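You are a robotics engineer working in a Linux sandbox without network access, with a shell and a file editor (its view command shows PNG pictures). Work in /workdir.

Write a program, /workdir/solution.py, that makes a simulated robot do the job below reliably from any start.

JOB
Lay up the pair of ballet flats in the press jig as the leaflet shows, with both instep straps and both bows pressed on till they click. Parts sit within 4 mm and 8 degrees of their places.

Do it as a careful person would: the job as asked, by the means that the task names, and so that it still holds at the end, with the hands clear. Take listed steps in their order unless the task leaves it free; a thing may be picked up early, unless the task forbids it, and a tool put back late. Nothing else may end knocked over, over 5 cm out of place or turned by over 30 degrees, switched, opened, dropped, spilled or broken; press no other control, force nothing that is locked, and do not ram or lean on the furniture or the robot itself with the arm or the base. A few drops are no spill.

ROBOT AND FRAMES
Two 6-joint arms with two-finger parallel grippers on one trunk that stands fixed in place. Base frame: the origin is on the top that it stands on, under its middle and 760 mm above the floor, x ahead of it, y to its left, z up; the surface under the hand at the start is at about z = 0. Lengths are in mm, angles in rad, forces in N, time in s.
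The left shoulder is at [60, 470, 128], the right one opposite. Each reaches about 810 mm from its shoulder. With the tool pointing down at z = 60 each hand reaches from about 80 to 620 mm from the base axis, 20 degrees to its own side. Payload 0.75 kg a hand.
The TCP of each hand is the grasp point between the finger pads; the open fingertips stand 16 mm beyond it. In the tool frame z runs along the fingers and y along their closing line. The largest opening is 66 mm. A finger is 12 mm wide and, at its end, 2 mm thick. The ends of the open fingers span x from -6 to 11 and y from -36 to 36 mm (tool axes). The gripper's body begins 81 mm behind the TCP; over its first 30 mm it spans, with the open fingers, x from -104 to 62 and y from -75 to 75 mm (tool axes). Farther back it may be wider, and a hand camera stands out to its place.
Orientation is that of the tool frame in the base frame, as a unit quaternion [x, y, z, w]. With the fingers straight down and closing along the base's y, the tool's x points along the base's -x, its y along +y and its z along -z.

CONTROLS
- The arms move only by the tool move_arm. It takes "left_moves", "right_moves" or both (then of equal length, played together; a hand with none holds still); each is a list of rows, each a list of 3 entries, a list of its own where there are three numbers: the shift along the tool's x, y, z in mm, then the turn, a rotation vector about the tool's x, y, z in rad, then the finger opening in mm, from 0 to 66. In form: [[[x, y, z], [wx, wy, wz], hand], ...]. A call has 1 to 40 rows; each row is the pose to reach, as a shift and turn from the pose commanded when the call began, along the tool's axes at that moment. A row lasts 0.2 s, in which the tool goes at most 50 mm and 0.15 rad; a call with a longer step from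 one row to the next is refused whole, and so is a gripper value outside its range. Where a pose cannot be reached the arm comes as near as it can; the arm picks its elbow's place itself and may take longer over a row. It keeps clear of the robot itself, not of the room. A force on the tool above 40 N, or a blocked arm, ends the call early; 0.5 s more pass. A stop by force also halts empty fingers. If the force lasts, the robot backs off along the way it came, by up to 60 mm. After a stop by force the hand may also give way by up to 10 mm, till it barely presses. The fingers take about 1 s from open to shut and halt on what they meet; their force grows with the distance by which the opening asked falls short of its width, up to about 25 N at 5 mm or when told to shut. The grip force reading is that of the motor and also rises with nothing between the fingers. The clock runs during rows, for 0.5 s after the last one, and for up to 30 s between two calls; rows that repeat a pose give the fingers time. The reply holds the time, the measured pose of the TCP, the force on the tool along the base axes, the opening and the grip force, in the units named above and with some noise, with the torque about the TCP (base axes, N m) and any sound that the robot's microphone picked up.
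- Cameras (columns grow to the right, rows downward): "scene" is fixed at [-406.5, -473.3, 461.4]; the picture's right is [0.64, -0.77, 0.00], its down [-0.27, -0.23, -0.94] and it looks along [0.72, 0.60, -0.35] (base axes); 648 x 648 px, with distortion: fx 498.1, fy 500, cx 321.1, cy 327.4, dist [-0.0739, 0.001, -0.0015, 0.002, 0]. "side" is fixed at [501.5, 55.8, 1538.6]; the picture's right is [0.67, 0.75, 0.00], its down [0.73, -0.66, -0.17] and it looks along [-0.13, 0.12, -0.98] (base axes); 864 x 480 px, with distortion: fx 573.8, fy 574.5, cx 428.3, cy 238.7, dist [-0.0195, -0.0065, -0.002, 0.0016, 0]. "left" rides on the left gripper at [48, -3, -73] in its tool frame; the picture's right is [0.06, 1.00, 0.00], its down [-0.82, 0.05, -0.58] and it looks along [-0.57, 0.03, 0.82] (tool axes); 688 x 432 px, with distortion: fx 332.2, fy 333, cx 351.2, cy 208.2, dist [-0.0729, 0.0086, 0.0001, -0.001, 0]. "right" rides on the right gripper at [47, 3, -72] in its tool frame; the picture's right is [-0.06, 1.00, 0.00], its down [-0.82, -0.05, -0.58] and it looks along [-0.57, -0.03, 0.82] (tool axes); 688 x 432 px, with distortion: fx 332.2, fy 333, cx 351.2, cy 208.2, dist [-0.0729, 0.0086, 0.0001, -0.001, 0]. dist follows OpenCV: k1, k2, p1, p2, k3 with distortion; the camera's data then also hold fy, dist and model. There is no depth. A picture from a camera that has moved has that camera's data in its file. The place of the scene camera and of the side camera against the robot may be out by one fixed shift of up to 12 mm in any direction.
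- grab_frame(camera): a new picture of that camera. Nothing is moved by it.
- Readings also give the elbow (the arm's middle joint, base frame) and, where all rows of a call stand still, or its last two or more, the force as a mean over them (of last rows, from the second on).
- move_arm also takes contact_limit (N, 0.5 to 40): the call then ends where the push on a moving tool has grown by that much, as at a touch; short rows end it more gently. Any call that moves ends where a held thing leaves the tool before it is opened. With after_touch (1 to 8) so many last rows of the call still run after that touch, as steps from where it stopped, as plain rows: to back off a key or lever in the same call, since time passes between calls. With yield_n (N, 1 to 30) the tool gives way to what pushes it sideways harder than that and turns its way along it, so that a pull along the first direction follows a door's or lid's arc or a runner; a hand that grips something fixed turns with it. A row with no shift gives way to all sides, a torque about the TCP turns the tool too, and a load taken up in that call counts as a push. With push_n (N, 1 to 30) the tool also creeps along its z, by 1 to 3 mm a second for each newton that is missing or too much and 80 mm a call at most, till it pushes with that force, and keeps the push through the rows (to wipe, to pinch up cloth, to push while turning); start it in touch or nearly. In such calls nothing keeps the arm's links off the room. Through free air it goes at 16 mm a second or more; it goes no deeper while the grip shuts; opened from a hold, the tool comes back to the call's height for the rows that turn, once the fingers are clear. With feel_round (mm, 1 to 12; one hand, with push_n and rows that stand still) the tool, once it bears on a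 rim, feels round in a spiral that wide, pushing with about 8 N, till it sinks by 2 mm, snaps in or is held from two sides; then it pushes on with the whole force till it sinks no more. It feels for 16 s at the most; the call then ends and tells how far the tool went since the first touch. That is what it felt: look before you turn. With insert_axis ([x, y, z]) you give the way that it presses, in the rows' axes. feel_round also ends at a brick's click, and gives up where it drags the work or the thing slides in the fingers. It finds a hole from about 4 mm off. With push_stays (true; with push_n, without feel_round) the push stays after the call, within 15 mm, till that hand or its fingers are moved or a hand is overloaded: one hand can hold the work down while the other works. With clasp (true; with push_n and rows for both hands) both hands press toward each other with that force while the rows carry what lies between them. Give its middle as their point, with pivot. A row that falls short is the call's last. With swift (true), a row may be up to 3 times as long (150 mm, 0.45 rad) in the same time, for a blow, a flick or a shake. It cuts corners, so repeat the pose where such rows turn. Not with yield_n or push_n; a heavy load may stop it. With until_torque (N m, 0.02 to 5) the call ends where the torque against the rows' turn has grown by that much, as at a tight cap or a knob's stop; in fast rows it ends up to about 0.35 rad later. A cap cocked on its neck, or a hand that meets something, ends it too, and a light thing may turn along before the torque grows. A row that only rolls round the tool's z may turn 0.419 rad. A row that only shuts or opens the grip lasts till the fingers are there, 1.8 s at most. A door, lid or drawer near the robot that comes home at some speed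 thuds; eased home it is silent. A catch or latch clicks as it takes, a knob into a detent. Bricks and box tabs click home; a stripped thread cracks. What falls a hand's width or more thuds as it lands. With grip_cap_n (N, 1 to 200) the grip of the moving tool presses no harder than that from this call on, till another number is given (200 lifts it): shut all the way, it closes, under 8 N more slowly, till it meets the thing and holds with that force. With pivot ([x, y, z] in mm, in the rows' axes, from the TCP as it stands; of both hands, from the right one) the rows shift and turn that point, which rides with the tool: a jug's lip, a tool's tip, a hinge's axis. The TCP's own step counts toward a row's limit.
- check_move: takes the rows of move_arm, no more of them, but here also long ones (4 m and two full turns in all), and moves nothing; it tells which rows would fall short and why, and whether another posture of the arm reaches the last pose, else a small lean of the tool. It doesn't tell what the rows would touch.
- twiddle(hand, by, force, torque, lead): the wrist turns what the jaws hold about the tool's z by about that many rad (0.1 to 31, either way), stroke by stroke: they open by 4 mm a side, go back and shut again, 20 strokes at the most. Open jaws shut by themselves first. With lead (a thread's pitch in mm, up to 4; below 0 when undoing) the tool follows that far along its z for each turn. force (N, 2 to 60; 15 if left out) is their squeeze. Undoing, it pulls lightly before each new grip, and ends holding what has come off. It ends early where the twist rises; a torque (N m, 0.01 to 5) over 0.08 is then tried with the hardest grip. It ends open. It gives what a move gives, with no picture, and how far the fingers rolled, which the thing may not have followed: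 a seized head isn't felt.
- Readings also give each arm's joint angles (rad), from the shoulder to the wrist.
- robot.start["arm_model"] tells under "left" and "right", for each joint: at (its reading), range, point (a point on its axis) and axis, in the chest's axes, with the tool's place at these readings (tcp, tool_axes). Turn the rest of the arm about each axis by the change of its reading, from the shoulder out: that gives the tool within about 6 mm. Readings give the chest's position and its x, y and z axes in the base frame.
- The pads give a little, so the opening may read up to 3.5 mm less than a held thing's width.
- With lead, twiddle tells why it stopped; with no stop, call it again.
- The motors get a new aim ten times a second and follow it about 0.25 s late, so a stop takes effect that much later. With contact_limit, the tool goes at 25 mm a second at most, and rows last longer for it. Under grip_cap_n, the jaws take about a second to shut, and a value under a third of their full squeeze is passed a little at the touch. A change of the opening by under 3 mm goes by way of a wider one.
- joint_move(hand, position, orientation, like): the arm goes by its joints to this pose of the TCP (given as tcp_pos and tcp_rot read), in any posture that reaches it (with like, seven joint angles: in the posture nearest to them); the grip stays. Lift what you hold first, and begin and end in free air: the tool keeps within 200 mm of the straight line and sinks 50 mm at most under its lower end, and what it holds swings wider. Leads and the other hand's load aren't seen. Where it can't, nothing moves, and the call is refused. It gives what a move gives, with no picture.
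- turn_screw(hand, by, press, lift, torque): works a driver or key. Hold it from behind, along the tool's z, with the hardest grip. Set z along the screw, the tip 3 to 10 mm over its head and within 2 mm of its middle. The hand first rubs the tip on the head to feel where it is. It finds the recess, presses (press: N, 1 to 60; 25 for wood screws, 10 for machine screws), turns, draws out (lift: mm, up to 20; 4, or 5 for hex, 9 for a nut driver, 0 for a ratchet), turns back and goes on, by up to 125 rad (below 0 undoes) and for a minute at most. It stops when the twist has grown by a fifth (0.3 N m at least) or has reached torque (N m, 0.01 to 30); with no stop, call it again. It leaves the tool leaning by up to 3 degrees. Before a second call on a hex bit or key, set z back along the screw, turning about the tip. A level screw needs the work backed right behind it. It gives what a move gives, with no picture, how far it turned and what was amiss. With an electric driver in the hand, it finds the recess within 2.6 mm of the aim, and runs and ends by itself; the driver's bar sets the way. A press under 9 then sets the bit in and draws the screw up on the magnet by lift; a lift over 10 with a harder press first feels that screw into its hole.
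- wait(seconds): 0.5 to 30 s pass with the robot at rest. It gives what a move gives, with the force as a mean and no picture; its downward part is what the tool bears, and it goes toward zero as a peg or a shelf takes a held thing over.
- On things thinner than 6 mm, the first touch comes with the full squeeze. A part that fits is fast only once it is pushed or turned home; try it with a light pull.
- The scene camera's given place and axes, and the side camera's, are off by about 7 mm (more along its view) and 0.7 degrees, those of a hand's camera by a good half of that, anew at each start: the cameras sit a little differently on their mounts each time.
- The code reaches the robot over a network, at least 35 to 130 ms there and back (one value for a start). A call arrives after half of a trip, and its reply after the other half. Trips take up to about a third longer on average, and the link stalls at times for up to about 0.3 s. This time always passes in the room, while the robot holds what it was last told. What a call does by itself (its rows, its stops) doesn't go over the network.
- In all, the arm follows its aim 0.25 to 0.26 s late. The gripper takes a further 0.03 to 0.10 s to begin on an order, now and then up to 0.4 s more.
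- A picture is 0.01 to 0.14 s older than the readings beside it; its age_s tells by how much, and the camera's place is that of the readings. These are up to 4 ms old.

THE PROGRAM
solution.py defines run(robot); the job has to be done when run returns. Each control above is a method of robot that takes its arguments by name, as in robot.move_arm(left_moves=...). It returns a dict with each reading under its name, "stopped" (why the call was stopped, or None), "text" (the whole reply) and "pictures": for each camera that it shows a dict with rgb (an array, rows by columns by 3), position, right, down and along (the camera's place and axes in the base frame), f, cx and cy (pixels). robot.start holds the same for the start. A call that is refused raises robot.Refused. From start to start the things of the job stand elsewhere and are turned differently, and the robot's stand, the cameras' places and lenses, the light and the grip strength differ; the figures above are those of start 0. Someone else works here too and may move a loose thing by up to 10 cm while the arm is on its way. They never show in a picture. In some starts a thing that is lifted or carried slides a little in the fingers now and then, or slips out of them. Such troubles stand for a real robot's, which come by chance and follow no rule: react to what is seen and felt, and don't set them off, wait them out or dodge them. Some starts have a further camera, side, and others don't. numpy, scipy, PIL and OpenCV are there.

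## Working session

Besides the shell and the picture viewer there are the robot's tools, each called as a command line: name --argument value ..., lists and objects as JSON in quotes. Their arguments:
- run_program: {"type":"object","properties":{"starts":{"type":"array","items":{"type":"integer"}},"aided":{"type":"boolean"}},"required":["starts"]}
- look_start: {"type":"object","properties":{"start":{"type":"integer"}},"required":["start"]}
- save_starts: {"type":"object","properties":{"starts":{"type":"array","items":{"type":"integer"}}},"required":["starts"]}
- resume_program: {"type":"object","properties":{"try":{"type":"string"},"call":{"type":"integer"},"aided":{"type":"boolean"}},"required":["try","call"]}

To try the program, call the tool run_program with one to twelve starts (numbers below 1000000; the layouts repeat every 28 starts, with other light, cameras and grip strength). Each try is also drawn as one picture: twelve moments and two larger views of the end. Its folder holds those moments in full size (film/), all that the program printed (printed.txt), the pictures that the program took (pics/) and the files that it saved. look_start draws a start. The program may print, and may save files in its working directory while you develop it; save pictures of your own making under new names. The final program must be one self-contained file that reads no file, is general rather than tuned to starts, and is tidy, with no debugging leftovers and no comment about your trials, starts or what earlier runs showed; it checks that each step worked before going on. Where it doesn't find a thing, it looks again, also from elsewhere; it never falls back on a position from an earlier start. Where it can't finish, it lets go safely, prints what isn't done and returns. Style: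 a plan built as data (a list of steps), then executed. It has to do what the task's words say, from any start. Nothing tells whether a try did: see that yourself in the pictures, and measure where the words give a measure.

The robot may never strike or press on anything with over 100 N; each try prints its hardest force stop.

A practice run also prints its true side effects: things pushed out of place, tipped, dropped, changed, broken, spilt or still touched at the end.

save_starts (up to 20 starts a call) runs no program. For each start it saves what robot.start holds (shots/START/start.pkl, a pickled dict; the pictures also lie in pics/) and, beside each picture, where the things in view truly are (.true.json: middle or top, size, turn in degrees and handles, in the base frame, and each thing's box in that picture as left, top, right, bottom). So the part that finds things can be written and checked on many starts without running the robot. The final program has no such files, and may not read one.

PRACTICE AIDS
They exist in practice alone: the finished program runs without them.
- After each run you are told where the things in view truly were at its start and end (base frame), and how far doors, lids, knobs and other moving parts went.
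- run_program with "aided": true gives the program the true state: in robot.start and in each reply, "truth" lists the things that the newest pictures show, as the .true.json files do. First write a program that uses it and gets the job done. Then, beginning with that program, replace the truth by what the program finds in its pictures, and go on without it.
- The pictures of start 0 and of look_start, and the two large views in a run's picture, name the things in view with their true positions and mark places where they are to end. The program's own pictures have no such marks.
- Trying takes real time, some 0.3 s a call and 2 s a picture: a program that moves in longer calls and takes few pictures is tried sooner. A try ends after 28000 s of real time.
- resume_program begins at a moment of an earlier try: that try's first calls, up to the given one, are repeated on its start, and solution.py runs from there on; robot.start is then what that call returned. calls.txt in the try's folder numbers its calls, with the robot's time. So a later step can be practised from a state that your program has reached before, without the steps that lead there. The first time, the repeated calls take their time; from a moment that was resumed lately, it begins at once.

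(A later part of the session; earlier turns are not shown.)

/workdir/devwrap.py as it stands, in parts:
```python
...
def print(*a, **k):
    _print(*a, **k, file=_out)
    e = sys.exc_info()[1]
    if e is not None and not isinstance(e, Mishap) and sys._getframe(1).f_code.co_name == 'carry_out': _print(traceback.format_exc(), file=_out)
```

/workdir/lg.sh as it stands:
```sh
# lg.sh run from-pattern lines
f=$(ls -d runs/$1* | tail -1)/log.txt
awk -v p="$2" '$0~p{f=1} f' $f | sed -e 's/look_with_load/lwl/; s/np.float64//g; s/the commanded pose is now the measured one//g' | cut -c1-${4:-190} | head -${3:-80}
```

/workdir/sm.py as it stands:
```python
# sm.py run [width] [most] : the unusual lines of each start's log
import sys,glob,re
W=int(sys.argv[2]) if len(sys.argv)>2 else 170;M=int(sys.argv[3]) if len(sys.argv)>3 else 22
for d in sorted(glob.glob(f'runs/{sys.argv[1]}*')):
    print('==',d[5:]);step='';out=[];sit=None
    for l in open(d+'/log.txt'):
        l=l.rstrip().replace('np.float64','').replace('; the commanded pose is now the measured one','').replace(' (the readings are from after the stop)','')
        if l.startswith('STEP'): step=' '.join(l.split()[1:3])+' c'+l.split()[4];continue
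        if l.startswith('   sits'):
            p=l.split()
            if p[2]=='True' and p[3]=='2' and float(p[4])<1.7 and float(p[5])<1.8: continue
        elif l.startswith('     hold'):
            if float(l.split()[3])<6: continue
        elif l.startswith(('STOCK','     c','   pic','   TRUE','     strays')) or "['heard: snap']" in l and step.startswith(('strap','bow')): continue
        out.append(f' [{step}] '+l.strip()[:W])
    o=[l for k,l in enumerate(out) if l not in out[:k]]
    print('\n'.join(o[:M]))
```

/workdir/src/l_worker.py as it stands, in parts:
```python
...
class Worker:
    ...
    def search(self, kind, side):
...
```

run_program --starts '[64,65,66,67,68,69,70,71,72,73]' --aided true

```text
start 64: the program ran to its end; ended at 2481 s after 2400 calls; force stops 2, the hardest at 46 N; side effects: none; picture: runs/023_start64/film.png
truly, at the start (base frame, mm): low heel middle [462.0, 458.0, 7.0], turned -18.0 degrees; left cup sole middle [143.0, 278.0, 7.0], turned 180.0 degrees; steel shank middle [363.0, 532.0, 17.0], turned -94.0 degrees; forefoot cushion middle [290.0, 537.0, 17.0], turned -94.0 degrees; left insole middle [292.0, 457.0, 17.0], turned -94.0 degrees; gel heel pad middle [228.0, 542.0, 18.0], turned -94.0 degrees; left pink upper middle [301.0, 284.0, 22.0], turned -86.0 degrees; low heel middle [503.0, -202.0, 7.0], turned 174.0 degrees; right cup sole middle [348.0, -160.0, 7.0], turned -94.0 degrees; steel shank middle [236.0, -340.0, 17.0], turned -93.0 degrees; forefoot cushion middle [309.0, -343.0, 17.0], turned -93.0 degrees; right insole middle [295.0, -263.0, 17.0], turned -93.0 degrees; gel heel pad middle [371.0, -346.0, 18.0], turned -93.0 degrees; right pink upper middle [22.0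, -179.0, 22.0], turned 158.0 degrees; instep strap middle [536.0, 454.0, 15.0], turned -30.0 degrees; white bow middle [459.0, 532.0, 5.0], turned -86.0 degrees
truly, at the end (base frame, mm): low heel middle [248.0, 152.0, 17.0], turned -89.0 degrees; left cup sole middle [319.0, 152.0, 25.0], turned -90.0 degrees; steel shank middle [299.0, 152.0, 23.0], turned 90.0 degrees; forefoot cushion middle [360.0, 152.0, 23.0], turned -91.0 degrees; left insole middle [319.0, 152.0, 27.0], turned -90.0 degrees; gel heel pad middle [251.0, 151.0, 28.0], turned -90.0 degrees; left pink upper middle [319.0, 152.0, 50.0], turned -90.0 degrees; low heel middle [249.0, 47.0, 17.0], turned -90.0 degrees; right cup sole middle [321.0, 48.0, 25.0], turned -89.0 degrees; forefoot cushion middle [362.0, 49.0, 23.0], turned 90.0 degrees; right insole middle [321.0, 48.0, 27.0], turned -88.0 degrees; gel heel pad middle [253.0, 47.0, 28.0], turned -88.0 degrees; right pink upper middle [37.0, -246.0, 22.0], turned -86.0 degrees; instep strap middle [307.0, 153.0, 62.0], turned -89.0 degrees; white bow middle [370.0, 150.0, 64.0], turned 91.0 degrees; instep strap middle [26.0, -248.0, 34.0], turned 94.0 degrees

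start 65: the program ran to its end; ended at 1083 s after 1079 calls; force stops 0; side effects: none; picture: runs/023_start65/film.png
truly, at the start (base frame, mm): low heel middle [530.0, 352.0, 7.0], turned 96.0 degrees; left cup sole middle [201.0, 350.0, 7.0], turned -71.0 degrees; steel shank middle [372.0, 563.0, 17.0], turned -85.0 degrees; forefoot cushion middle [299.0, 557.0, 17.0], turned -85.0 degrees; left insole middle [314.0, 478.0, 17.0], turned -85.0 degrees; gel heel pad middle [237.0, 552.0, 18.0], turned -85.0 degrees; left pink upper middle [137.0, 87.0, 22.0], turned -169.0 degrees; low heel middle [561.0, -205.0, 7.0], turned -149.0 degrees; right cup sole middle [302.0, -164.0, 7.0], turned -103.0 degrees; steel shank middle [259.0, -350.0, 17.0], turned -93.0 degrees; forefoot cushion middle [331.0, -354.0, 17.0], turned -93.0 degrees; right insole middle [318.0, -273.0, 17.0], turned -93.0 degrees; gel heel pad middle [393.0, -358.0, 18.0], turned -93.0 degrees; right pink upper middle [340.0, -52.0, 22.0], turned -88.0 degrees; instep strap middle [326.0, 258.0, 15.0], turned 176.0 degrees; white bow middle [588.0, 439.0, 5.0], turned -87.0 degrees
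truly, at the end (base frame, mm): low heel middle [248.0, 152.0, 17.0], turned -90.0 degrees; left cup sole middle [319.0, 151.0, 25.0], turned -90.0 degrees; steel shank middle [299.0, 151.0, 23.0], turned 91.0 degrees; forefoot cushion middle [360.0, 151.0, 23.0], turned -89.0 degrees; left insole middle [319.0, 151.0, 27.0], turned -90.0 degrees; gel heel pad middle [251.0, 151.0, 28.0], turned -89.0 degrees; left pink upper middle [319.0, 151.0, 50.0], turned -90.0 degrees; low heel middle [248.0, 48.0, 17.0], turned -89.0 degrees; right cup sole middle [319.0, 48.0, 25.0], turned -90.0 degrees; steel shank middle [301.0, 47.0, 23.0], turned -91.0 degrees; forefoot cushion middle [359.0, 47.0, 23.0], turned 89.0 degrees; right insole middle [319.0, 48.0, 27.0], turned -90.0 degrees; gel heel pad middle [251.0, 47.0, 28.0], turned -90.0 degrees; right pink upper middle [319.0, 48.0, 50.0], turned -90.0 degrees; instep strap middle [306.0, 153.0, 62.0], turned -89.0 degrees; white bow middle [370.0, 149.0, 64.0], turned -90.0 degrees

start 66: the program ran to its end; ended at 884 s after 875 calls; force stops 0; side effects: none; picture: runs/023_start66/film.png
truly, at the start (base frame, mm): low heel middle [479.0, 314.0, 7.0], turned 154.0 degrees; left cup sole middle [228.0, 318.0, 7.0], turned -91.0 degrees; steel shank middle [363.0, 491.0, 17.0], turned -96.0 degrees; forefoot cushion middle [290.0, 499.0, 17.0], turned -96.0 degrees; left insole middle [290.0, 418.0, 17.0], turned -96.0 degrees; gel heel pad middle [229.0, 505.0, 18.0], turned -96.0 degrees; left pink upper middle [318.0, 221.0, 22.0], turned -96.0 degrees; low heel middle [433.0, -112.0, 7.0], turned 3.0 degrees; right cup sole middle [284.0, -163.0, 7.0], turned -108.0 degrees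; steel shank middle [246.0, -376.0, 17.0], turned -89.0 degrees; forefoot cushion middle [319.0, -375.0, 17.0], turned -89.0 degrees; right insole middle [299.0, -295.0, 17.0], turned -89.0 degrees; gel heel pad middle [381.0, -373.0, 18.0], turned -89.0 degrees; right pink upper middle [133.0, 92.0, 22.0], turned -17.0 degrees; instep strap middle [483.0, 553.0, 15.0], turned -35.0 degrees; white bow middle [454.0, 470.0, 5.0], turned -104.0 degrees
truly, at the end (base frame, mm): low heel middle [248.0, 102.0, 17.0], turned -90.0 degrees; left cup sole middle [319.0, 101.0, 25.0], turned -91.0 degrees; steel shank middle [301.0, 101.0, 23.0], turned -92.0 degrees; forefoot cushion middle [361.0, 101.0, 23.0], turned -91.0 degrees; left insole middle [319.0, 101.0, 27.0], turned -91.0 degrees; gel heel pad middle [251.0, 102.0, 28.0], turned -90.0 degrees; left pink upper middle [319.0, 101.0, 50.0], turned -90.0 degrees; low heel middle [248.0, -2.0, 17.0], turned -90.0 degrees; right cup sole middle [319.0, -2.0, 25.0], turned -90.0 degrees; steel shank middle [300.0, -3.0, 23.0], turned -90.0 degrees; forefoot cushion middle [361.0, -1.0, 23.0], turned -91.0 degrees; right insole middle [319.0, -2.0, 27.0], turned -90.0 degrees; gel heel pad middle [253.0, -3.0, 28.0], turned 90.0 degrees; right pink upper middle [319.0, -2.0, 50.0], turned -89.0 degrees; instep strap middle [307.0, 103.0, 62.0], turned 90.0 degrees; white bow middle [370.0, 99.0, 64.0], turned -90.0 degrees

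start 67: the program ran to its end; ended at 2147 s after 1950 calls; force stops 0; side effects: none; picture: runs/023_start67/film.png
truly, at the start (base frame, mm): low heel middle [221.0, 654.0, 7.0], turned 11.0 degrees; left cup sole middle [300.0, 352.0, 7.0], turned -92.0 degrees; steel shank middle [378.0, 528.0, 17.0], turned -86.0 degrees; forefoot cushion middle [305.0, 524.0, 17.0], turned -86.0 degrees; left insole middle [318.0, 444.0, 17.0], turned -86.0 degrees; gel heel pad middle [243.0, 520.0, 18.0], turned -86.0 degrees; left pink upper middle [311.0, 258.0, 22.0], turned -92.0 degrees; low heel middle [373.0, -170.0, 7.0], turned -88.0 degrees; right cup sole middle [155.0, -131.0, 7.0], turned 99.0 degrees; steel shank middle [250.0, -345.0, 17.0], turned -84.0 degrees; forefoot cushion middle [323.0, -338.0, 17.0], turned -84.0 degrees; right insole middle [297.0, -260.0, 17.0], turned -84.0 degrees; gel heel pad middle [384.0, -332.0, 18.0], turned -84.0 degrees; right pink upper middle [126.0, 56.0, 22.0], turned 18.0 degrees; instep strap middle [527.0, 373.0, 15.0], turned 19.0 degrees; white bow middle [547.0, 455.0, 5.0], turned -64.0 degrees
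truly, at the end (base frame, mm): low heel middle [248.0, 152.0, 17.0], turned -90.0 degrees; left cup sole middle [319.0, 152.0, 25.0], turned -90.0 degrees; steel shank middle [378.0, 528.0, 17.0], turned -86.0 degrees; forefoot cushion middle [305.0, 524.0, 17.0], turned -86.0 degrees; left insole middle [318.0, 444.0, 17.0], turned -86.0 degrees; gel heel pad middle [243.0, 520.0, 18.0], turned -86.0 degrees; left pink upper middle [311.0, 258.0, 22.0], turned -92.0 degrees; low heel middle [249.0, 48.0, 17.0], turned -89.0 degrees; right cup sole middle [170.0, -63.0, 27.0], turned 71.0 degrees; steel shank middle [250.0, -345.0, 17.0], turned -84.0 degrees; forefoot cushion middle [323.0, -338.0, 17.0], turned -84.0 degrees; right insole middle [297.0, -260.0, 17.0], turned -84.0 degrees; gel heel pad middle [384.0, -332.0, 18.0], turned -84.0 degrees; right pink upper middle [126.0, 59.0, 22.0], turned 18.0 degrees; instep strap middle [527.0, 373.0, 15.0], turned 19.0 degrees; white bow middle [547.0, 455.0, 5.0], turned -64.0 degrees

start 68: the program ran to its end; ended at 1038 s after 1019 calls; force stops 0; side effects: none; picture: runs/023_start68/film.png
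truly, at the start (base frame, mm): low heel middle [473.0, 314.0, 7.0], turned 113.0 degrees; left cup sole middle [199.0, 260.0, 7.0], turned -93.0 degrees; steel shank middle [360.0, 430.0, 17.0], turned -90.0 degrees; forefoot cushion middle [287.0, 430.0, 17.0], turned -90.0 degrees; left insole middle [295.0, 350.0, 17.0], turned -90.0 degrees; gel heel pad middle [225.0, 430.0, 18.0], turned -90.0 degrees; left pink upper middle [196.0, 163.0, 22.0], turned -94.0 degrees; low heel middle [461.0, -517.0, 7.0], turned -126.0 degrees; right cup sole middle [11.0, -301.0, 7.0], turned 179.0 degrees; steel shank middle [255.0, -436.0, 17.0], turned -89.0 degrees; forefoot cushion middle [328.0, -435.0, 17.0], turned -89.0 degrees; right insole middle [309.0, -355.0, 17.0], turned -89.0 degrees; gel heel pad middle [390.0, -434.0, 18.0], turned -89.0 degrees; right pink upper middle [344.0, -205.0, 22.0], turned 161.0 degrees; instep strap middle [330.0, 528.0, 15.0], turned -146.0 degrees; white bow middle [549.0, 304.0, 5.0], turned -113.0 degrees
truly, at the end (base frame, mm): low heel middle [248.0, 52.0, 17.0], turned -90.0 degrees; left cup sole middle [319.0, 51.0, 25.0], turned -90.0 degrees; steel shank middle [300.0, 51.0, 23.0], turned -90.0 degrees; forefoot cushion middle [361.0, 51.0, 23.0], turned -91.0 degrees; left insole middle [319.0, 51.0, 27.0], turned -90.0 degrees; gel heel pad middle [252.0, 51.0, 28.0], turned -89.0 degrees; left pink upper middle [320.0, 51.0, 50.0], turned -90.0 degrees; low heel middle [248.0, -52.0, 17.0], turned -89.0 degrees; right cup sole middle [319.0, -52.0, 25.0], turned -90.0 degrees; steel shank middle [300.0, -51.0, 23.0], turned -90.0 degrees; forefoot cushion middle [361.0, -52.0, 23.0], turned -90.0 degrees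; right insole middle [319.0, -52.0, 27.0], turned -90.0 degrees; gel heel pad middle [251.0, -52.0, 28.0], turned -90.0 degrees; right pink upper middle [318.0, -51.0, 50.0], turned -89.0 degrees; instep strap middle [308.0, 53.0, 62.0], turned -90.0 degrees; white bow middle [371.0, 49.0, 64.0], turned -90.0 degrees

start 69: the simulator could not run this start; take another

start 70: the program ran to its end; ended at 1192 s after 1182 calls; force stops 1, the hardest at 41 N; side effects: none; picture: runs/023_start70/film.png
truly, at the start (base frame, mm): low heel middle [104.0, 313.0, 7.0], turned 72.0 degrees; left cup sole middle [297.0, 266.0, 7.0], turned -87.0 degrees; steel shank middle [379.0, 471.0, 17.0], turned -93.0 degrees; forefoot cushion middle [306.0, 474.0, 17.0], turned -93.0 degrees; left insole middle [311.0, 394.0, 17.0], turned -93.0 degrees; gel heel pad middle [244.0, 477.0, 18.0], turned -93.0 degrees; left pink upper middle [222.0, 155.0, 22.0], turned 100.0 degrees; low heel middle [100.0, 16.0, 7.0], turned 0.0 degrees; right cup sole middle [337.0, -277.0, 7.0], turned -86.0 degrees; steel shank middle [229.0, -452.0, 17.0], turned -97.0 degrees; forefoot cushion middle [301.0, -461.0, 17.0], turned -97.0 degrees; right insole middle [294.0, -380.0, 17.0], turned -97.0 degrees; gel heel pad middle [363.0, -469.0, 18.0], turned -97.0 degrees; right pink upper middle [319.0, -170.0, 22.0], turned -83.0 degrees; instep strap middle [561.0, 382.0, 15.0], turned 145.0 degrees; white bow middle [475.0, 357.0, 5.0], turned -106.0 degrees
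truly, at the end (base frame, mm): low heel middle [248.0, 52.0, 17.0], turned -89.0 degrees; left cup sole middle [319.0, 52.0, 25.0], turned -90.0 degrees; steel shank middle [300.0, 52.0, 23.0], turned -91.0 degrees; forefoot cushion middle [360.0, 52.0, 23.0], turned -90.0 degrees; left insole middle [319.0, 52.0, 27.0], turned -90.0 degrees; gel heel pad middle [252.0, 53.0, 28.0], turned -90.0 degrees; left pink upper middle [320.0, 52.0, 50.0], turned -90.0 degrees; low heel middle [248.0, -52.0, 17.0], turned -90.0 degrees; right cup sole middle [319.0, -52.0, 25.0], turned -90.0 degrees; steel shank middle [299.0, -52.0, 23.0], turned -90.0 degrees; forefoot cushion middle [360.0, -52.0, 23.0], turned -91.0 degrees; right insole middle [319.0, -52.0, 27.0], turned -90.0 degrees; gel heel pad middle [252.0, -52.0, 28.0], turned -91.0 degrees; right pink upper middle [318.0, -52.0, 50.0], turned -90.0 degrees; instep strap middle [308.0, 54.0, 62.0], turned 90.0 degrees; white bow middle [371.0, 50.0, 64.0], turned 90.0 degrees

start 71: the program ran to its end; ended at 2693 s after 2519 calls; force stops 0; side effects: none; picture: runs/023_start71/film.png
truly, at the start (base frame, mm): low heel middle [90.0, 265.0, 7.0], turned 51.0 degrees; left cup sole middle [302.0, 351.0, 7.0], turned -87.0 degrees; steel shank middle [368.0, 543.0, 17.0], turned -84.0 degrees; forefoot cushion middle [295.0, 535.0, 17.0], turned -84.0 degrees; left insole middle [312.0, 457.0, 17.0], turned -84.0 degrees; gel heel pad middle [233.0, 529.0, 18.0], turned -84.0 degrees; left pink upper middle [271.0, 242.0, 22.0], turned -100.0 degrees; low heel middle [518.0, -276.0, 7.0], turned -11.0 degrees; right cup sole middle [316.0, -157.0, 7.0], turned -89.0 degrees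; steel shank middle [261.0, -363.0, 17.0], turned -86.0 degrees; forefoot cushion middle [334.0, -358.0, 17.0], turned -86.0 degrees; right insole middle [310.0, -280.0, 17.0], turned -86.0 degrees; gel heel pad middle [396.0, -353.0, 18.0], turned -86.0 degrees; right pink upper middle [303.0, -67.0, 22.0], turned -92.0 degrees; instep strap middle [465.0, 629.0, 15.0], turned -157.0 degrees; white bow middle [459.0, 557.0, 5.0], turned -99.0 degrees
truly, at the end (base frame, mm): low heel middle [248.0, 152.0, 17.0], turned -88.0 degrees; left cup sole middle [319.0, 152.0, 25.0], turned -90.0 degrees; steel shank middle [301.0, 152.0, 23.0], turned -90.0 degrees; forefoot cushion middle [360.0, 152.0, 23.0], turned -90.0 degrees; left insole middle [319.0, 152.0, 27.0], turned -90.0 degrees; gel heel pad middle [251.0, 152.0, 28.0], turned -90.0 degrees; left pink upper middle [319.0, 152.0, 50.0], turned -90.0 degrees; low heel middle [248.0, 48.0, 17.0], turned -89.0 degrees; right cup sole middle [319.0, 49.0, 25.0], turned -89.0 degrees; steel shank middle [301.0, 49.0, 23.0], turned -88.0 degrees; forefoot cushion middle [361.0, 48.0, 23.0], turned 91.0 degrees; right insole middle [318.0, 48.0, 27.0], turned -90.0 degrees; gel heel pad middle [251.0, 48.0, 28.0], turned -91.0 degrees; right pink upper middle [302.0, -71.0, 16.0], turned 87.0 degrees; instep strap middle [465.0, 629.0, 15.0], turned -157.0 degrees; white bow middle [459.0, 557.0, 5.0], turned -99.0 degrees

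start 72: the program ran to its end; ended at 706 s after 654 calls; force stops 2, the hardest at 40 N; side effects: none; picture: runs/023_start72/film.png
truly, at the start (base frame, mm): low heel middle [445.0, 320.0, 7.0], turned 85.0 degrees; left cup sole middle [295.0, 284.0, 7.0], turned -95.0 degrees; steel shank middle [334.0, 471.0, 17.0], turned -98.0 degrees; forefoot cushion middle [262.0, 481.0, 17.0], turned -98.0 degrees; left insole middle [258.0, 401.0, 17.0], turned -98.0 degrees; gel heel pad middle [201.0, 490.0, 18.0], turned -98.0 degrees; left pink upper middle [165.0, 174.0, 22.0], turned -93.0 degrees; low heel middle [398.0, -325.0, 7.0], turned -5.0 degrees; right cup sole middle [232.0, -274.0, 7.0], turned -83.0 degrees; steel shank middle [186.0, -461.0, 17.0], turned -94.0 degrees; forefoot cushion middle [259.0, -466.0, 17.0], turned -94.0 degrees; right insole middle [247.0, -385.0, 17.0], turned -94.0 degrees; gel heel pad middle [321.0, -471.0, 18.0], turned -94.0 degrees; right pink upper middle [221.0, -168.0, 22.0], turned -94.0 degrees; instep strap middle [463.0, 388.0, 15.0], turned 45.0 degrees; white bow middle [405.0, 444.0, 5.0], turned -109.0 degrees
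truly, at the end (base frame, mm): low heel middle [198.0, 52.0, 17.0], turned -90.0 degrees; left cup sole middle [269.0, 52.0, 25.0], turned -90.0 degrees; steel shank middle [249.0, 51.0, 23.0], turned 90.0 degrees; forefoot cushion middle [262.0, 481.0, 17.0], turned -98.0 degrees; left insole middle [258.0, 401.0, 17.0], turned -98.0 degrees; gel heel pad middle [201.0, 490.0, 18.0], turned -98.0 degrees; left pink upper middle [165.0, 174.0, 22.0], turned -93.0 degrees; low heel middle [198.0, -52.0, 17.0], turned -90.0 degrees; right cup sole middle [269.0, -51.0, 25.0], turned -90.0 degrees; steel shank middle [186.0, -461.0, 17.0], turned -94.0 degrees; forefoot cushion middle [259.0, -466.0, 17.0], turned -94.0 degrees; right insole middle [247.0, -385.0, 17.0], turned -94.0 degrees; gel heel pad middle [321.0, -471.0, 18.0], turned -94.0 degrees; right pink upper middle [217.0, -165.0, 22.0], turned -95.0 degrees; instep strap middle [463.0, 388.0, 15.0], turned 45.0 degrees; white bow middle [405.0, 444.0, 5.0], turned -109.0 degrees

start 73: the program ran to its end; ended at 2570 s after 2598 calls; force stops 2, the hardest at 61 N; side effects: none; picture: runs/023_start73/film.png
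truly, at the start (base frame, mm): low heel middle [262.0, 555.0, 7.0], turned 83.0 degrees; left cup sole middle [182.0, 221.0, 7.0], turned -100.0 degrees; steel shank middle [374.0, 420.0, 17.0], turned -100.0 degrees; forefoot cushion middle [302.0, 433.0, 17.0], turned -100.0 degrees; left insole middle [296.0, 353.0, 17.0], turned -100.0 degrees; gel heel pad middle [240.0, 443.0, 18.0], turned -100.0 degrees; left pink upper middle [140.0, -30.0, 22.0], turned -162.0 degrees; low heel middle [442.0, -278.0, 7.0], turned -89.0 degrees; right cup sole middle [261.0, -264.0, 7.0], turned -98.0 degrees; steel shank middle [231.0, -468.0, 17.0], turned -95.0 degrees; forefoot cushion middle [304.0, -474.0, 17.0], turned -95.0 degrees; right insole middle [293.0, -393.0, 17.0], turned -95.0 degrees; gel heel pad middle [366.0, -479.0, 18.0], turned -95.0 degrees; right pink upper middle [312.0, -166.0, 22.0], turned -88.0 degrees; instep strap middle [578.0, 350.0, 15.0], turned 76.0 degrees; white bow middle [462.0, 415.0, 5.0], turned -74.0 degrees
truly, at the end (base frame, mm): low heel middle [248.0, 52.0, 17.0], turned -89.0 degrees; left cup sole middle [319.0, 51.0, 25.0], turned -90.0 degrees; steel shank middle [300.0, 51.0, 23.0], turned -90.0 degrees; forefoot cushion middle [359.0, 51.0, 23.0], turned -89.0 degrees; left insole middle [319.0, 52.0, 27.0], turned -90.0 degrees; gel heel pad middle [252.0, 51.0, 28.0], turned -90.0 degrees; left pink upper middle [319.0, 51.0, 50.0], turned -90.0 degrees; low heel middle [249.0, -53.0, 17.0], turned -89.0 degrees; right cup sole middle [321.0, -52.0, 25.0], turned -89.0 degrees; steel shank middle [302.0, -52.0, 23.0], turned -90.0 degrees; forefoot cushion middle [362.0, -51.0, 23.0], turned -89.0 degrees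; right insole middle [320.0, -52.0, 27.0], turned -89.0 degrees; gel heel pad middle [252.0, -53.0, 28.0], turned -89.0 degrees; right pink upper middle [202.0, -256.0, 22.0], turned 90.0 degrees; instep strap middle [307.0, 53.0, 62.0], turned -90.0 degrees; white bow middle [370.0, 49.0, 64.0], turned 90.0 degrees
```

```bash
cd /workdir && python3 sm.py 023_start64 150 45; python3 sm.py 023_start67 150 24; python3 sm.py 023_start72 150 24
```

```text
== 023_start64
 [heel -1 c107] sits heel True 2 1.5 1.8 TRUE [248.0, 48.0, 17.0] 0.0 tilt 0
 [shank 1 c226] sits shank True 3 0.8 0.3 TRUE [299.0, 152.0, 23.0] 180.0 tilt 0
 [shank -1 c269] DROP shank lift [ 236. -340.   55.]
 [shank -1 c269] lay right shank: dropped on purpose
 [shank -1 c269] LOST shank [ 244. -340.   69.]
 [shank -1 c269] SEARCH shank 4 views cpu 1: shank+1 top0 [ 234.8 -339.2   15.3] yaw 175 lean 0 q0.96 TRUE [235.0, -340.0, 17.0] -5.0 tilt 0
 [bow 1 c746] DROP bow over [374. 149.  77.]
 [bow 1 c746] lay left bow: dropped on purpose
 [bow 1 c746] LOST bow [376. 150.  93.]
 [bow 1 c746] SEARCH bow 6 views cpu 6: bow+1 top0 [373.5 150.1  64.4] yaw -180 lean 0 q0.89 TRUE [370.0, 150.0, 66.0] 1.0 tilt 0
 [bow -1 c830] lay right bow: the bow does not click
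 [bow -1 c830] !! 1109 joint_move ['stopped (right hand): the force on the tool passed its limit at 46 N']
 [bow -1 c830] !! 1110 wait ['heard: pop']
 [bow -1 c830] !! 1116 joint_move ['stopped (right hand): the force on the tool passed its limit at 46 N']
 [bow -1 c830] LOST bow [  65. -237.   46.]
 [bow -1 c830] SEARCH bow 43 views cpu 11: TRUE [370.0, 150.0, 64.0] 181.0 tilt 0
 [bow -1 c830] lay right bow: no bow is to be seen
 [bow -1 c830] SEARCH bow 43 views cpu 14: TRUE [370.0, 150.0, 64.0] 181.0 tilt 0
 [bow -1 c830] SEARCH bow 43 views cpu 12: TRUE [370.0, 150.0, 64.0] 181.0 tilt 0
 [bow -1 c830] SEARCH bow 4 views cpu 4: bow+1 top1 [  58.6 -235.    29.2] yaw -1 lean 22 q0.50 TRUE [370.0, 150.0, 64.0] 181.0 tilt 0
 [bow -1 c830] RELAY bow+1 top1 [  58.6 -235.    29.2] yaw -1 lean 22 q0.50
 [bow -1 c830] LOST bow [  62. -234.   21.]
 [bow -1 c830] lay right bow: the bow is not where it was
 [bow -1 c830] SEARCH bow 43 views cpu 13: TRUE [370.0, 150.0, 64.0] 181.0 tilt 0
 [bow -1 c830] SEARCH bow 4 views cpu 3: bow+1 top1 [  60.8 -236.4   30.4] yaw -1 lean 22 q0.49 TRUE [370.0, 150.0, 64.0] 181.0 tilt 0
 [bow -1 c830] RELAY bow+1 top1 [  60.8 -236.4   30.4] yaw -1 lean 22 q0.49
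 [bow -1 c830] LOST bow [  60. -236.   20.]
 [withdraw: 0 c2399] NOT DONE lay right bow; check right upper; check right strap; check right bow; check left upper; check left strap; check left bow
 [withdraw: 0 c2399] END call 2400 real 2673 cpu 197
== 023_start67
 [heel -1 c106] sits heel False 5 1.0 4.0 TRUE [249.0, 47.0, 18.0] 0.0 tilt 3
 [heel -1 c106] lay right heel: the heel does not sit in its place
 [heel -1 c106] sits heel False 5 1.0 3.9 TRUE [249.0, 47.0, 18.0] 0.0 tilt 3
 [heel -1 c106] lay right heel: the fingers closed to 56 mm on the heel
 [heel -1 c106] sits heel False 5 0.9 3.6 TRUE [249.0, 47.0, 18.0] 0.0 tilt 3
 [heel -1 c106] sits heel True 3 0.8 1.8 TRUE [249.0, 48.0, 17.0] 1.0 tilt 0
 [sole 1 c258] DROP sole lift [280. 356.  44.]
 [sole 1 c258] lay left sole: dropped on purpose
 [sole 1 c258] LOST sole [282. 356.  59.]
 [sole 1 c258] SEARCH sole 4 views cpu 2: sole+1 top0 [300.3 347.8   6.6] yaw -6 lean 0 q0.88 TRUE [296.0, 348.0, 7.0] -6.0 tilt 0
 [sole -1 c330] DROP sole way [204. -77.  69.]
 [sole -1 c330] lay right sole: dropped on purpose
 [sole -1 c330] LOST sole [202. -75.  85.]
 [sole -1 c330] SEARCH sole 46 views cpu 16: TRUE [170.0, -63.0, 27.0] 161.0 tilt 47
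 [sole -1 c330] lay right sole: no sole is to be seen
 [sole -1 c330] SEARCH sole 46 views cpu 17: TRUE [170.0, -63.0, 27.0] 161.0 tilt 47
 [sole -1 c330] SEARCH sole 49 views cpu 16: TRUE [170.0, -63.0, 27.0] 161.0 tilt 47
 [sole -1 c330] SEARCH sole 46 views cpu 14: TRUE [170.0, -63.0, 27.0] 161.0 tilt 47
 [sole -1 c330] SEARCH sole 46 views cpu 12: TRUE [170.0, -63.0, 27.0] 161.0 tilt 47
 [sole -1 c330] SEARCH sole 43 views cpu 12: TRUE [170.0, -63.0, 27.0] 161.0 tilt 47
 [sole -1 c330] SEARCH sole 49 views cpu 17: TRUE [170.0, -63.0, 27.0] 161.0 tilt 47
 [withdraw: 0 c1949] NOT DONE lay right sole; lay left shank; lay right shank; lay left cushion; lay right cushion; lay left insole; lay right insole; lay left gel; lay ri
 [withdraw: 0 c1949] END call 1950 real 2124 cpu 200
== 023_start72
 [sole -1 c185] DROP sole way [ 216. -207.   69.]
 [sole -1 c185] lay right sole: dropped on purpose
 [sole -1 c185] LOST sole [ 217. -208.   85.]
 [sole -1 c185] SEARCH sole 4 views cpu 2: sole-1 top0 [ 240.6 -208.1   24.8] yaw 17 lean 12 q0.64 TRUE [250.0, -205.0, 24.0] 20.0 tilt 35
 [sole -1 c185] RELAY sole-1 top0 [ 240.6 -208.1   24.8] yaw 17 lean 12 q0.64
 [sole -1 c185] LOST sole [ 241. -207.   18.]
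 [sole -1 c185] lay right sole: the sole is not where it was
 [sole -1 c185] SEARCH sole 4 views cpu 2: sole-1 top0 [ 239.3 -208.6   24. ] yaw 17 lean 15 q0.64 TRUE [250.0, -205.0, 24.0] 20.0 tilt 35
 [sole -1 c185] RELAY sole-1 top0 [ 239.3 -208.6   24. ] yaw 17 lean 15 q0.64
 [sole -1 c185] LOST sole [ 239. -207.   18.]
 [sole -1 c185] SEARCH sole 4 views cpu 3: sole-1 top0 [ 235.7 -210.2   24.3] yaw 17 lean 14 q0.64 TRUE [250.0, -205.0, 24.0] 20.0 tilt 35
 [sole -1 c185] RELAY sole-1 top0 [ 235.7 -210.2   24.3] yaw 17 lean 14 q0.64
 [sole -1 c185] LOST sole [ 236. -211.   19.]
 [sole -1 c185] SEARCH sole 57 views cpu 28: sole+1 top0 [245.3  41.7  24.7] yaw -1 lean 1 q0.90 sole+1 top0 [245.3  41.7  24.8] yaw -1 lean 1 q0.93 sole+1 top0 [245.
 [sole -1 c185] !! 452 joint_move ['stopped (right hand): the force on the tool passed its limit at 40 N']
 [sole -1 c185] lay right sole: a move was stopped (stopped (right hand): the force on the tool passed its limit at 40 N)
 [sole -1 c185] !! 464 joint_move ['stopped (right hand): the force on the tool passed its limit at 40 N']
 [sole -1 c185] sits sole False 5 1.5 5.0 TRUE [269.0, -51.0, 27.0] 0.0 tilt 1
 [sole -1 c185] lay right sole: the sole does not sit in its place
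 [shank -1 c637] RELAY shank+1 top0 [ 149.2 -470.5   15.6] yaw 175 lean 0 q0.92
 [shank -1 c637] lay right shank: the shank cannot be fetched from where it lies
 [withdraw: 0 c653] NOT DONE lay right shank; lay left cushion; lay right cushion; lay left insole; lay right insole; lay left gel; lay right gel; lay left upper; lay rig
 [withdraw: 0 c653] END call 654 real 881 cpu 88
```

```bash
cd /workdir && python3 sm.py 023_start71 150 30; python3 sm.py 023_start73 150 50
```

```text
== 023_start71
 [heel 1 c69] sits heel False 5 1.4 4.0 TRUE [248.0, 151.0, 18.0] 0.0 tilt 3
 [heel 1 c69] lay left heel: the heel does not sit in its place
 [heel 1 c69] sits heel False 5 1.3 3.8 TRUE [248.0, 151.0, 18.0] 0.0 tilt 3
 [heel 1 c69] lay left heel: the fingers closed to 49 mm on the heel
 [heel 1 c69] sits heel True 4 1.5 2.1 TRUE [248.0, 152.0, 17.0] 1.0 tilt 0
 [gel -1 c638] sits gel True 3 0.3 1.4 TRUE [251.0, 48.0, 28.0] -1.0 tilt 0
 [upper -1 c749] DROP upper way [275.   2.  84.]
 [upper -1 c749] lay right upper: dropped on purpose
 [upper -1 c749] LOST upper [278.   2. 101.]
 [upper -1 c749] SEARCH upper 49 views cpu 14: TRUE [302.0, -71.0, 16.0] 177.0 tilt 176
 [upper -1 c749] lay right upper: no upper is to be seen
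 [upper -1 c749] SEARCH upper 49 views cpu 15: TRUE [302.0, -71.0, 16.0] 177.0 tilt 176
 [upper -1 c749] SEARCH upper 52 views cpu 13: TRUE [302.0, -71.0, 16.0] 177.0 tilt 176
 [upper -1 c749] SEARCH upper 49 views cpu 13: TRUE [302.0, -71.0, 16.0] 177.0 tilt 176
 [upper -1 c749] SEARCH upper 46 views cpu 12: TRUE [302.0, -71.0, 16.0] 177.0 tilt 176
 [upper -1 c749] SEARCH upper 52 views cpu 16: TRUE [302.0, -71.0, 16.0] 177.0 tilt 176
 [upper -1 c749] SEARCH upper 49 views cpu 12: TRUE [302.0, -71.0, 16.0] 177.0 tilt 176
 [upper -1 c749] SEARCH upper 46 views cpu 13: TRUE [302.0, -71.0, 16.0] 177.0 tilt 176
 [withdraw: 0 c2518] NOT DONE lay right upper; lay left strap; lay right strap; lay left bow; lay right bow; check right upper; check right strap; check right bow; check l
 [withdraw: 0 c2518] END call 2519 real 2750 cpu 208
== 023_start73
 [shank -1 c274] sits shank True 3 0.5 -0.8 TRUE [300.0, -52.0, 23.0] -1.0 tilt 0
 [cushion 1 c320] sits cushion True 2 1.3 1.9 TRUE [359.0, 52.0, 23.0] 1.0 tilt 0
 [gel -1 c517] DROP gel lift [ 363. -480.   56.]
 [gel -1 c517] lay right gel: dropped on purpose
 [gel -1 c517] LOST gel [ 369. -481.   72.]
 [gel -1 c517] SEARCH gel 4 views cpu 1: gel+1 top0 [ 364.2 -480.2   14.4] yaw -12 lean 0 q0.93 TRUE [366.0, -478.0, 18.0] -12.0 tilt 0
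 [upper 1 c593] DROP upper way [177.  14.  69.]
 [upper 1 c593] lay left upper: dropped on purpose
 [upper 1 c593] LOST upper [181.  11.  85.]
 [upper 1 c593] SEARCH upper 4 views cpu 4: upper+1 top0 [192.2 -10.7  39.3] yaw -49 lean 16 q0.79 TRUE [196.0, -9.0, 39.0] -47.0 tilt 16
 [upper 1 c593] RELAY upper+1 top0 [192.2 -10.7  39.3] yaw -49 lean 16 q0.79
 [upper 1 c593] THEN check left sole; check right sole; check left insole; check right insole; check left gel; check right gel; lay left upper
 [check:gel 1 c703] sits gel True 2 1.2 2.8 TRUE [252.0, 52.0, 28.0] 0.0 tilt 0
 [upper 1 c717] sits upper True 4 0.8 0.9 TRUE [319.0, 51.0, 50.0] 0.0 tilt 0
 [strap 1 c816] RELAY strap+1 top0 [576.5 348.4  14.7] yaw -14 lean 0 q0.90
 [strap 1 c816] DROP strap over [270. 559.  36.]
 [strap 1 c816] lay left strap: dropped on purpose
 [strap 1 c816] LOST strap [269. 565.  52.]
 [strap 1 c816] SEARCH strap 4 views cpu 1: strap+1 top0 [268.9 562.5  14.8] yaw 180 lean 0 q0.90 TRUE [270.0, 564.0, 15.0] 180.0 tilt 0
 [bow -1 c970] DROP bow over [368. -50.  76.]
 [bow -1 c970] lay right bow: dropped on purpose
 [bow -1 c970] LOST bow [370. -51.  92.]
 [bow -1 c970] SEARCH bow 5 views cpu 5: bow+1 top0 [367.1 -50.5  64.4] yaw 179 lean 0 q0.91 TRUE [370.0, 49.0, 64.0] 180.0 tilt 0
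 [bow -1 c970] lay right bow: the bow does not click
 [bow -1 c970] !! 1193 joint_move ['heard: pop', 'stopped (right hand): the force on the tool passed its limit at 61 N']
 [bow -1 c970] !! 1198 joint_move ['heard: pop']
 [bow -1 c970] !! 1199 joint_move ['heard: thud']
 [bow -1 c970] !! 1201 joint_move ['heard: pop', 'stopped (right hand): the force on the tool passed its limit at 58 N']
 [bow -1 c970] LOST bow [ 153. -258.   40.]
 [bow -1 c970] SEARCH bow 46 views cpu 11: TRUE [370.0, 49.0, 64.0] 180.0 tilt 0
 [bow -1 c970] lay right bow: no bow is to be seen
 [bow -1 c970] SEARCH bow 40 views cpu 11: TRUE [370.0, 49.0, 64.0] 180.0 tilt 0
 [bow -1 c970] SEARCH bow 43 views cpu 10: TRUE [370.0, 49.0, 64.0] 180.0 tilt 0
 [bow -1 c970] SEARCH bow 46 views cpu 13: TRUE [370.0, 49.0, 64.0] 180.0 tilt 0
 [bow -1 c970] SEARCH bow 40 views cpu 9: TRUE [370.0, 49.0, 64.0] 180.0 tilt 0
 [bow -1 c970] SEARCH bow 46 views cpu 14: TRUE [370.0, 49.0, 64.0] 180.0 tilt 0
 [withdraw: 0 c2597] NOT DONE lay right bow; check right upper; check right strap; check right bow; check left upper; check left strap; check left bow
 [withdraw: 0 c2597] END call 2598 real 2728 cpu 198
```

```bash
cd /workdir && ./lg.sh 023_start64 "STEP bow -1" 95 170 | grep -v "approach off"
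```

```text
STEP bow -1 call 830 real 1036 cpu 73
     hold right cost 3.9 [ 0.   0.   1.5  6.   0.  36.3] lean 26
   pic162 c834 pick<pick bow:0.74/145/1/1
   pic163 c838 pick<pick bow:0.79/177/1/1
     c839 open 48 -> 48.6 moved [-0.1  0.  -0.5] F2
     c840 r lower  tip [ 575.2 -271.5    5.3] off [0.4 1.9 1.1] dq [  1   3 -11   5  14  -6] F3 w48.6
     c841 r lower  tip [ 574.3 -271.8    2.2] off [-0.6  1.5 -1. ] dq [ 0  3 -1 13  2 -4] F1 w48.6
     c842 open 0 -> 36.4 moved [ 0.6 -1.8 -0.2] F2
     c844 r rise   tip [ 574.2 -273.4   41.5] off [-0.5  0.3 -0.4] dq [ 1  2 -4 -1  9 -4] F-5 w36.4
   pic164 c848 lwl<bring_near upper:0.85/90/1/1 upper:0.80/117/1/1 bow:0.80/141/1/1 bow*:0.78/131/2/2
   pic165 c852 lwl<line_up upper:0.84/139/2/2 upper:0.73/67/1/1 bow:0.88/99/1/1 bow*:0.74/127/1/14
     c859 r lower  tip [374.1  52.3  62.6] off [-0.5  0.7  2.1] dq [ 2 -4  1 -3 -2 -1] F3 w36.4
     c860 r lower  tip [374.   52.5  61.1] off [-0.6  0.9  2.6] dq [ 3 -4  2 -7 -2  2] F7 w36.4
     c861 r lower  tip [374.2  52.8  60.7] off [-0.5  1.2  4.2] dq [ 3 -6  0 -6 -2 -2] F11 w36.4
     c862 r lower  tip [374.4  53.1  60.8] off [-0.2  1.4  6.3] dq [  2 -10   1  -5  -3  -3] F10 w36.4
     c863 r lower  tip [374.5  53.4  60.7] off [-0.1  1.7  8.2] dq [  2 -10  -6  -4   3  -7] F12 w36.4
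     c864 r lower  tip [374.6  53.6  60.7] off [-0.   1.9 10.2] dq [  2 -11 -10  -2   6  -8] F14 w36.4
     c865 r lower  tip [374.7  53.7  60.6] off [ 0.1  1.9 12.1] dq [  2 -16  -6  -3   4  -5] F16 w36.4
   !! 866 joint_move ['heard: snap']
     c867 r rise   tip [373.8  53.1  84.1] off [-0.8 -0.5 -1.5] dq [-1  4 -6  7  8 -5] F-5 w36.4
   pic166 c871 lwl<line_up upper:0.07/150/6/6 bow:0.88/86/1/1 bow*:0.67/128/1/1
     c881 r lower  tip [375.   52.3  64.4] off [0.9 0.7 3.6] dq [ -1   1 -14   2   8  -5] F3 w36.4
     c882 r lower  tip [375.  52.  64.] off [0.8 0.4 5.2] dq [  0  -2 -11  -1   9  -4] F6 w36.4
     c883 r lower  tip [375.2  52.2  64. ] off [0.9 0.6 7.1] dq [  1  -4 -14  -5  12  -4] F10 w36.4
     c884 r lower  tip [375.3  52.3  63.8] off [1.1 0.6 8.9] dq [  1 -10  -7  -6   6  -6] F12 w36.4
     c885 r lower  tip [375.4  52.3  63.8] off [ 1.2  0.6 10.9] dq [  0 -13  -8  -5   8  -8] F14 w36.4
     c886 r lower  tip [375.4  52.3  63.8] off [ 1.2  0.6 12.9] dq [  0 -14 -13  -4  13  -9] F14 w36.4
     c887 r lower  tip [375.5  52.3  63.8] off [ 1.3  0.6 14.9] dq [  0 -16 -16  -3  17 -14] F18 w36.4
     c889 r rise   tip [374.8  51.5  86.6] off [-0.6 -0.6 -2.2] dq [-1  7 -8  6 10 -5] F-6 w36.4
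   pic167 c893 lwl<line_up upper:0.07/141/0/0 bow:0.88/90/2/2 bow*:0.65/127/1/1
     c903 r lower  tip [375.3  52.   63.8] off [0.2 0.3 2.8] dq [ 0 -1 -7  0  6 -4] F5 w36.4
     c904 r lower  tip [375.4  52.2  63.7] off [0.2 0.6 4.7] dq [ 1 -3 -9 -3  7 -7] F8 w36.4
     c905 r lower  tip [375.4  52.4  63.9] off [0.2 0.8 6.8] dq [  4  -8  -3 -11   3  -4] F12 w36.4
     c906 r lower  tip [375.5  52.5  64. ] off [0.3 0.9 8.9] dq [  4  -8 -11 -10  11  -4] F12 w36.4
     c907 r lower  tip [375.7  52.7  64. ] off [ 0.5  1.  10.9] dq [  3 -10 -13  -9  13  -6] F13 w36.4
     c908 r lower  tip [375.7  52.8  63.9] off [ 0.5  1.1 12.8] dq [  3 -13 -14  -8  14  -8] F16 w36.4
     c910 r rise   tip [375.2  52.1  87. ] off [-0.4 -0.5 -1.8] dq [ -1   7 -10   7  10  -8] F-5 w36.4
   pic168 c914 lwl<line_up upper:0.04/138/0/0 upper:0.69/63/2/2 bow:0.88/99/1/1 bow*:0.58/127/1/1
     c933 r lower  tip [373.3  51.8  62.6] off [0.6 0.1 1.4] dq [ 0  3 -9 -2  7 -2] F3 w36.4
     c934 r lower  tip [373.6  51.9  61.2] off [0.8 0.2 2. ] dq [ 1  2 -7 -7  6 -2] F6 w36.4
     c935 r lower  tip [373.8  52.1  61.1] off [1.  0.4 3.9] dq [  1   0 -11  -6   9  -3] F7 w36.4
     c936 r lower  tip [373.8  52.2  61.1] off [1.1 0.5 5.9] dq [  0  -2 -15  -2  12  -6] F8 w36.4
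     c937 r lower  tip [373.9  52.4  61. ] off [1.2 0.7 7.8] dq [  0  -2 -21  -2  17 -10] F11 w36.4
     c938 r lower  tip [374.4  52.5  61.1] off [1.6 0.8 9.9] dq [ -1  -5 -21  -2  17 -13] F14 w36.4
     c939 r lower  tip [374.5  52.7  61.1] off [ 1.7  1.  11.9] dq [ -1  -6 -27  -1  23 -16] F15 w36.4
     c941 r rise   tip [373.5  52.1  84.1] off [-0.9 -0.5 -2. ] dq [-1  1  1  7  2 -4] F-4 w36.4
   pic169 c945 lwl<line_up upper:0.03/138/0/0 upper:0.62/56/0/0 bow:0.88/99/1/1 bow*:0.59/127/1/1
     c949 r lower  tip [374.6  53.5  63.9] off [0.8 0.6 2.7] dq [-1  0 -8  0  3 -6] F4 w36.4
     c950 r lower  tip [374.8  53.   61.4] off [1.  0.2 2.2] dq [ 0  0 -5 -6  3 -7] F7 w36.4
     c951 r lower  tip [374.9  53.1  61.3] off [1.1 0.2 4.1] dq [ 0 -2 -7 -5  5 -7] F8 w36.4
     c952 r lower  tip [375.   53.2  61.3] off [1.2 0.3 6.1] dq [ -2  -4 -12   1   9 -13] F6 w36.4
     c953 r lower  tip [375.   53.2  61.3] off [1.2 0.3 8.1] dq [ -2  -5 -16   2  14 -16] F10 w36.4
     c954 r lower  tip [375.1  53.4  61.3] off [ 1.3  0.5 10. ] dq [ -1  -7 -19   0  17 -19] F15 w36.4
     c955 r lower  tip [375.3  53.4  61.2] off [ 1.4  0.5 11.9] dq [ -1  -8 -22  -1  20 -20] F16 w36.4
     c957 r rise   tip [374.2  52.6  84.2] off [-1.  -0.8 -1.9] dq [0 1 3 5 2 1] F-5 w36.4
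   pic170 c961 lwl<line_up upper:0.04/137/0/0 upper:0.66/54/0/0 bow:0.89/99/2/2 bow*:0.59/121/1/1
     c965 r lower  tip [374.1  51.4  63. ] off [0.4 0.6 1.6] dq [ 0  0 -4  0  1 -2] F3 w36.4
     c966 r lower  tip [374.2  51.3  61.5] off [0.4 0.4 2.1] dq [ 1 -4  3 -5 -4  3] F4 w36.4
     c967 r lower  tip [374.1  51.4  61.2] off [0.3 0.6 3.8] dq [ 0 -5 -2 -1  1 -3] F5 w36.4
     c968 r lower  tip [374.1  51.4  61.2] off [0.3 0.6 5.8] dq [ 0 -7 -6 -1  5 -6] F7 w36.4
     c969 r lower  tip [374.1  51.6  61.2] off [0.3 0.7 7.8] dq [  1  -7 -11  -2  10  -6] F10 w36.4
     c970 r lower  tip [374.3  51.8  61.1] off [0.5 0.9 9.7] dq [  1 -10 -12  -1  11 -10] F12 w36.4
     c971 r lower  tip [374.5  52.2  61.1] off [ 0.7  1.3 11.7] dq [  2 -10 -16  -4  14 -12] F15 w36.4
     c973 r rise   tip [373.8  51.8  84.1] off [-0.6 -0.3 -1.9] dq [-1  5 -6  5  7 -3] F-5 w36.4
   pic171 c977 lwl<line_up upper:0.03/141/0/0 upper:0.69/48/1/1 bow:0.90/98/2/2 bow*:0.60/127/2/2
     c978 r lower  tip [377.2  52.1  64.7] off [1.1 0.1 3.3] dq [  0   1 -11  -3   9  -5] F4 w36.4
     c979 r lower  tip [376.8  52.3  64.2] off [0.8 0.3 4.8] dq [  2  -1 -12  -7  11  -4] F7 w36.4
     c980 r lower  tip [377.1  52.4  63.8] off [1.  0.4 6.4] dq [  2  -4 -10  -9   9  -5] F12 w36.4
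     c981 r lower  tip [377.1  52.5  63.8] off [1.  0.5 8.4] dq [  2  -5 -15  -8  14  -8] F13 w36.4
     c982 r lower  tip [377.2  52.5  63.8] off [ 1.1  0.4 10.4] dq [  1 -11 -11  -7  12  -9] F14 w36.4
     c983 r lower  tip [377.2  52.6  63.8] off [ 1.1  0.5 12.4] dq [  1 -12 -16  -6  17 -12] F16 w36.4
```

```bash
cd /workdir && cat > pr.py <<'E'
# pr.py runs... : press attempts
import sys,glob,re
for pat in sys.argv[1:]:
  for d in sorted(glob.glob(f'runs/{pat}*')):
    step='';cur=[];out=[]
    for l in open(d+'/log.txt'):
        if l.startswith('STEP'):
            if cur: out.append(f'{step}: '+' '.join(cur)[:150])
            step=''.join(l.split()[1:3]);cur=[];held=False;continue
        if not step.startswith(('strap','bow')): continue
        if 'lwl<line_up' in l: cur.append('|');held=True
        elif 'hold ' in l: held=False;cur.append('L'+l.split()[-1])
        elif ' lower ' in l and held: cur.append(re.search(r'F(-?\d+)',l).group(1))
        elif 'heard' in l: cur.append('<'+l.split('heard: ')[1].split("'")[0]+'>')
        elif ' open ' in l: held=False
    print(d[5:],' ;; '.join(out))
E
python3 pr.py 020 023
```

```text
020_start46 strap1: L0 <snap> ;; strap-1: L0 <snap> ;; bow1: L42 L36 L36 L36 L36 L36 L36 L36 L36 L3 <snap>
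020_start47 strap1: L0 <snap> ;; strap-1: L0 <snap> ;; bow1: L0 <snap>
020_start48 strap1: L0 <snap> ;; strap-1: L8 <snap> ;; bow1: L0 <snap>
020_start49 strap1: L0 <snap> ;; strap-1: L8 <snap> ;; bow1: L42 L0 <snap>
020_start50 strap1: L0 <snap> ;; strap-1: L0 <snap> ;; bow1: L0 <snap>
020_start51 strap1: L8 <snap> ;; strap-1: L0 <snap> ;; bow1: L0 <snap>
020_start52 strap1: L0 <snap> ;; strap-1: L0 <snap> ;; bow1: L0 <snap>
020_start53 strap1: L0 <snap> ;; strap-1: L0 <snap> ;; bow1: L8 <snap>
023_start64 strap1: L0 <snap> ;; strap-1: L0 <snap> ;; bow1: L0 L0 <snap> ;; bow-1: L26 <snap> <pop> L17 L18
023_start65 strap1: L0 <snap> ;; strap-1: L8 L50 L8 <snap> ;; bow1: L0 <snap> ;; bow-1: L26 <snap>
023_start66 strap1: L0 <snap> ;; strap-1: L0 <snap> ;; bow1: L0 <snap> ;; bow-1: L0 <snap>
023_start67 
023_start68 strap1: L0 <snap> ;; strap-1: L0 <snap> ;; bow1: L16 <snap> ;; bow-1: L0 <snap>
023_start69 strap1: L0 <snap>
023_start70 strap1: L0 <snap> ;; strap-1: L8 <snap> ;; bow1: L16 L0 <snap> ;; bow-1: L0 L0 <snap>
023_start71 
023_start72 
023_start73 strap1: L16 L0 <snap> ;; strap-1: L8 <snap> ;; bow1: L0 <snap> ;; bow-1: L0 L0 <snap> <pop> <snap> <pop> <thud> <snap> <pop>
```

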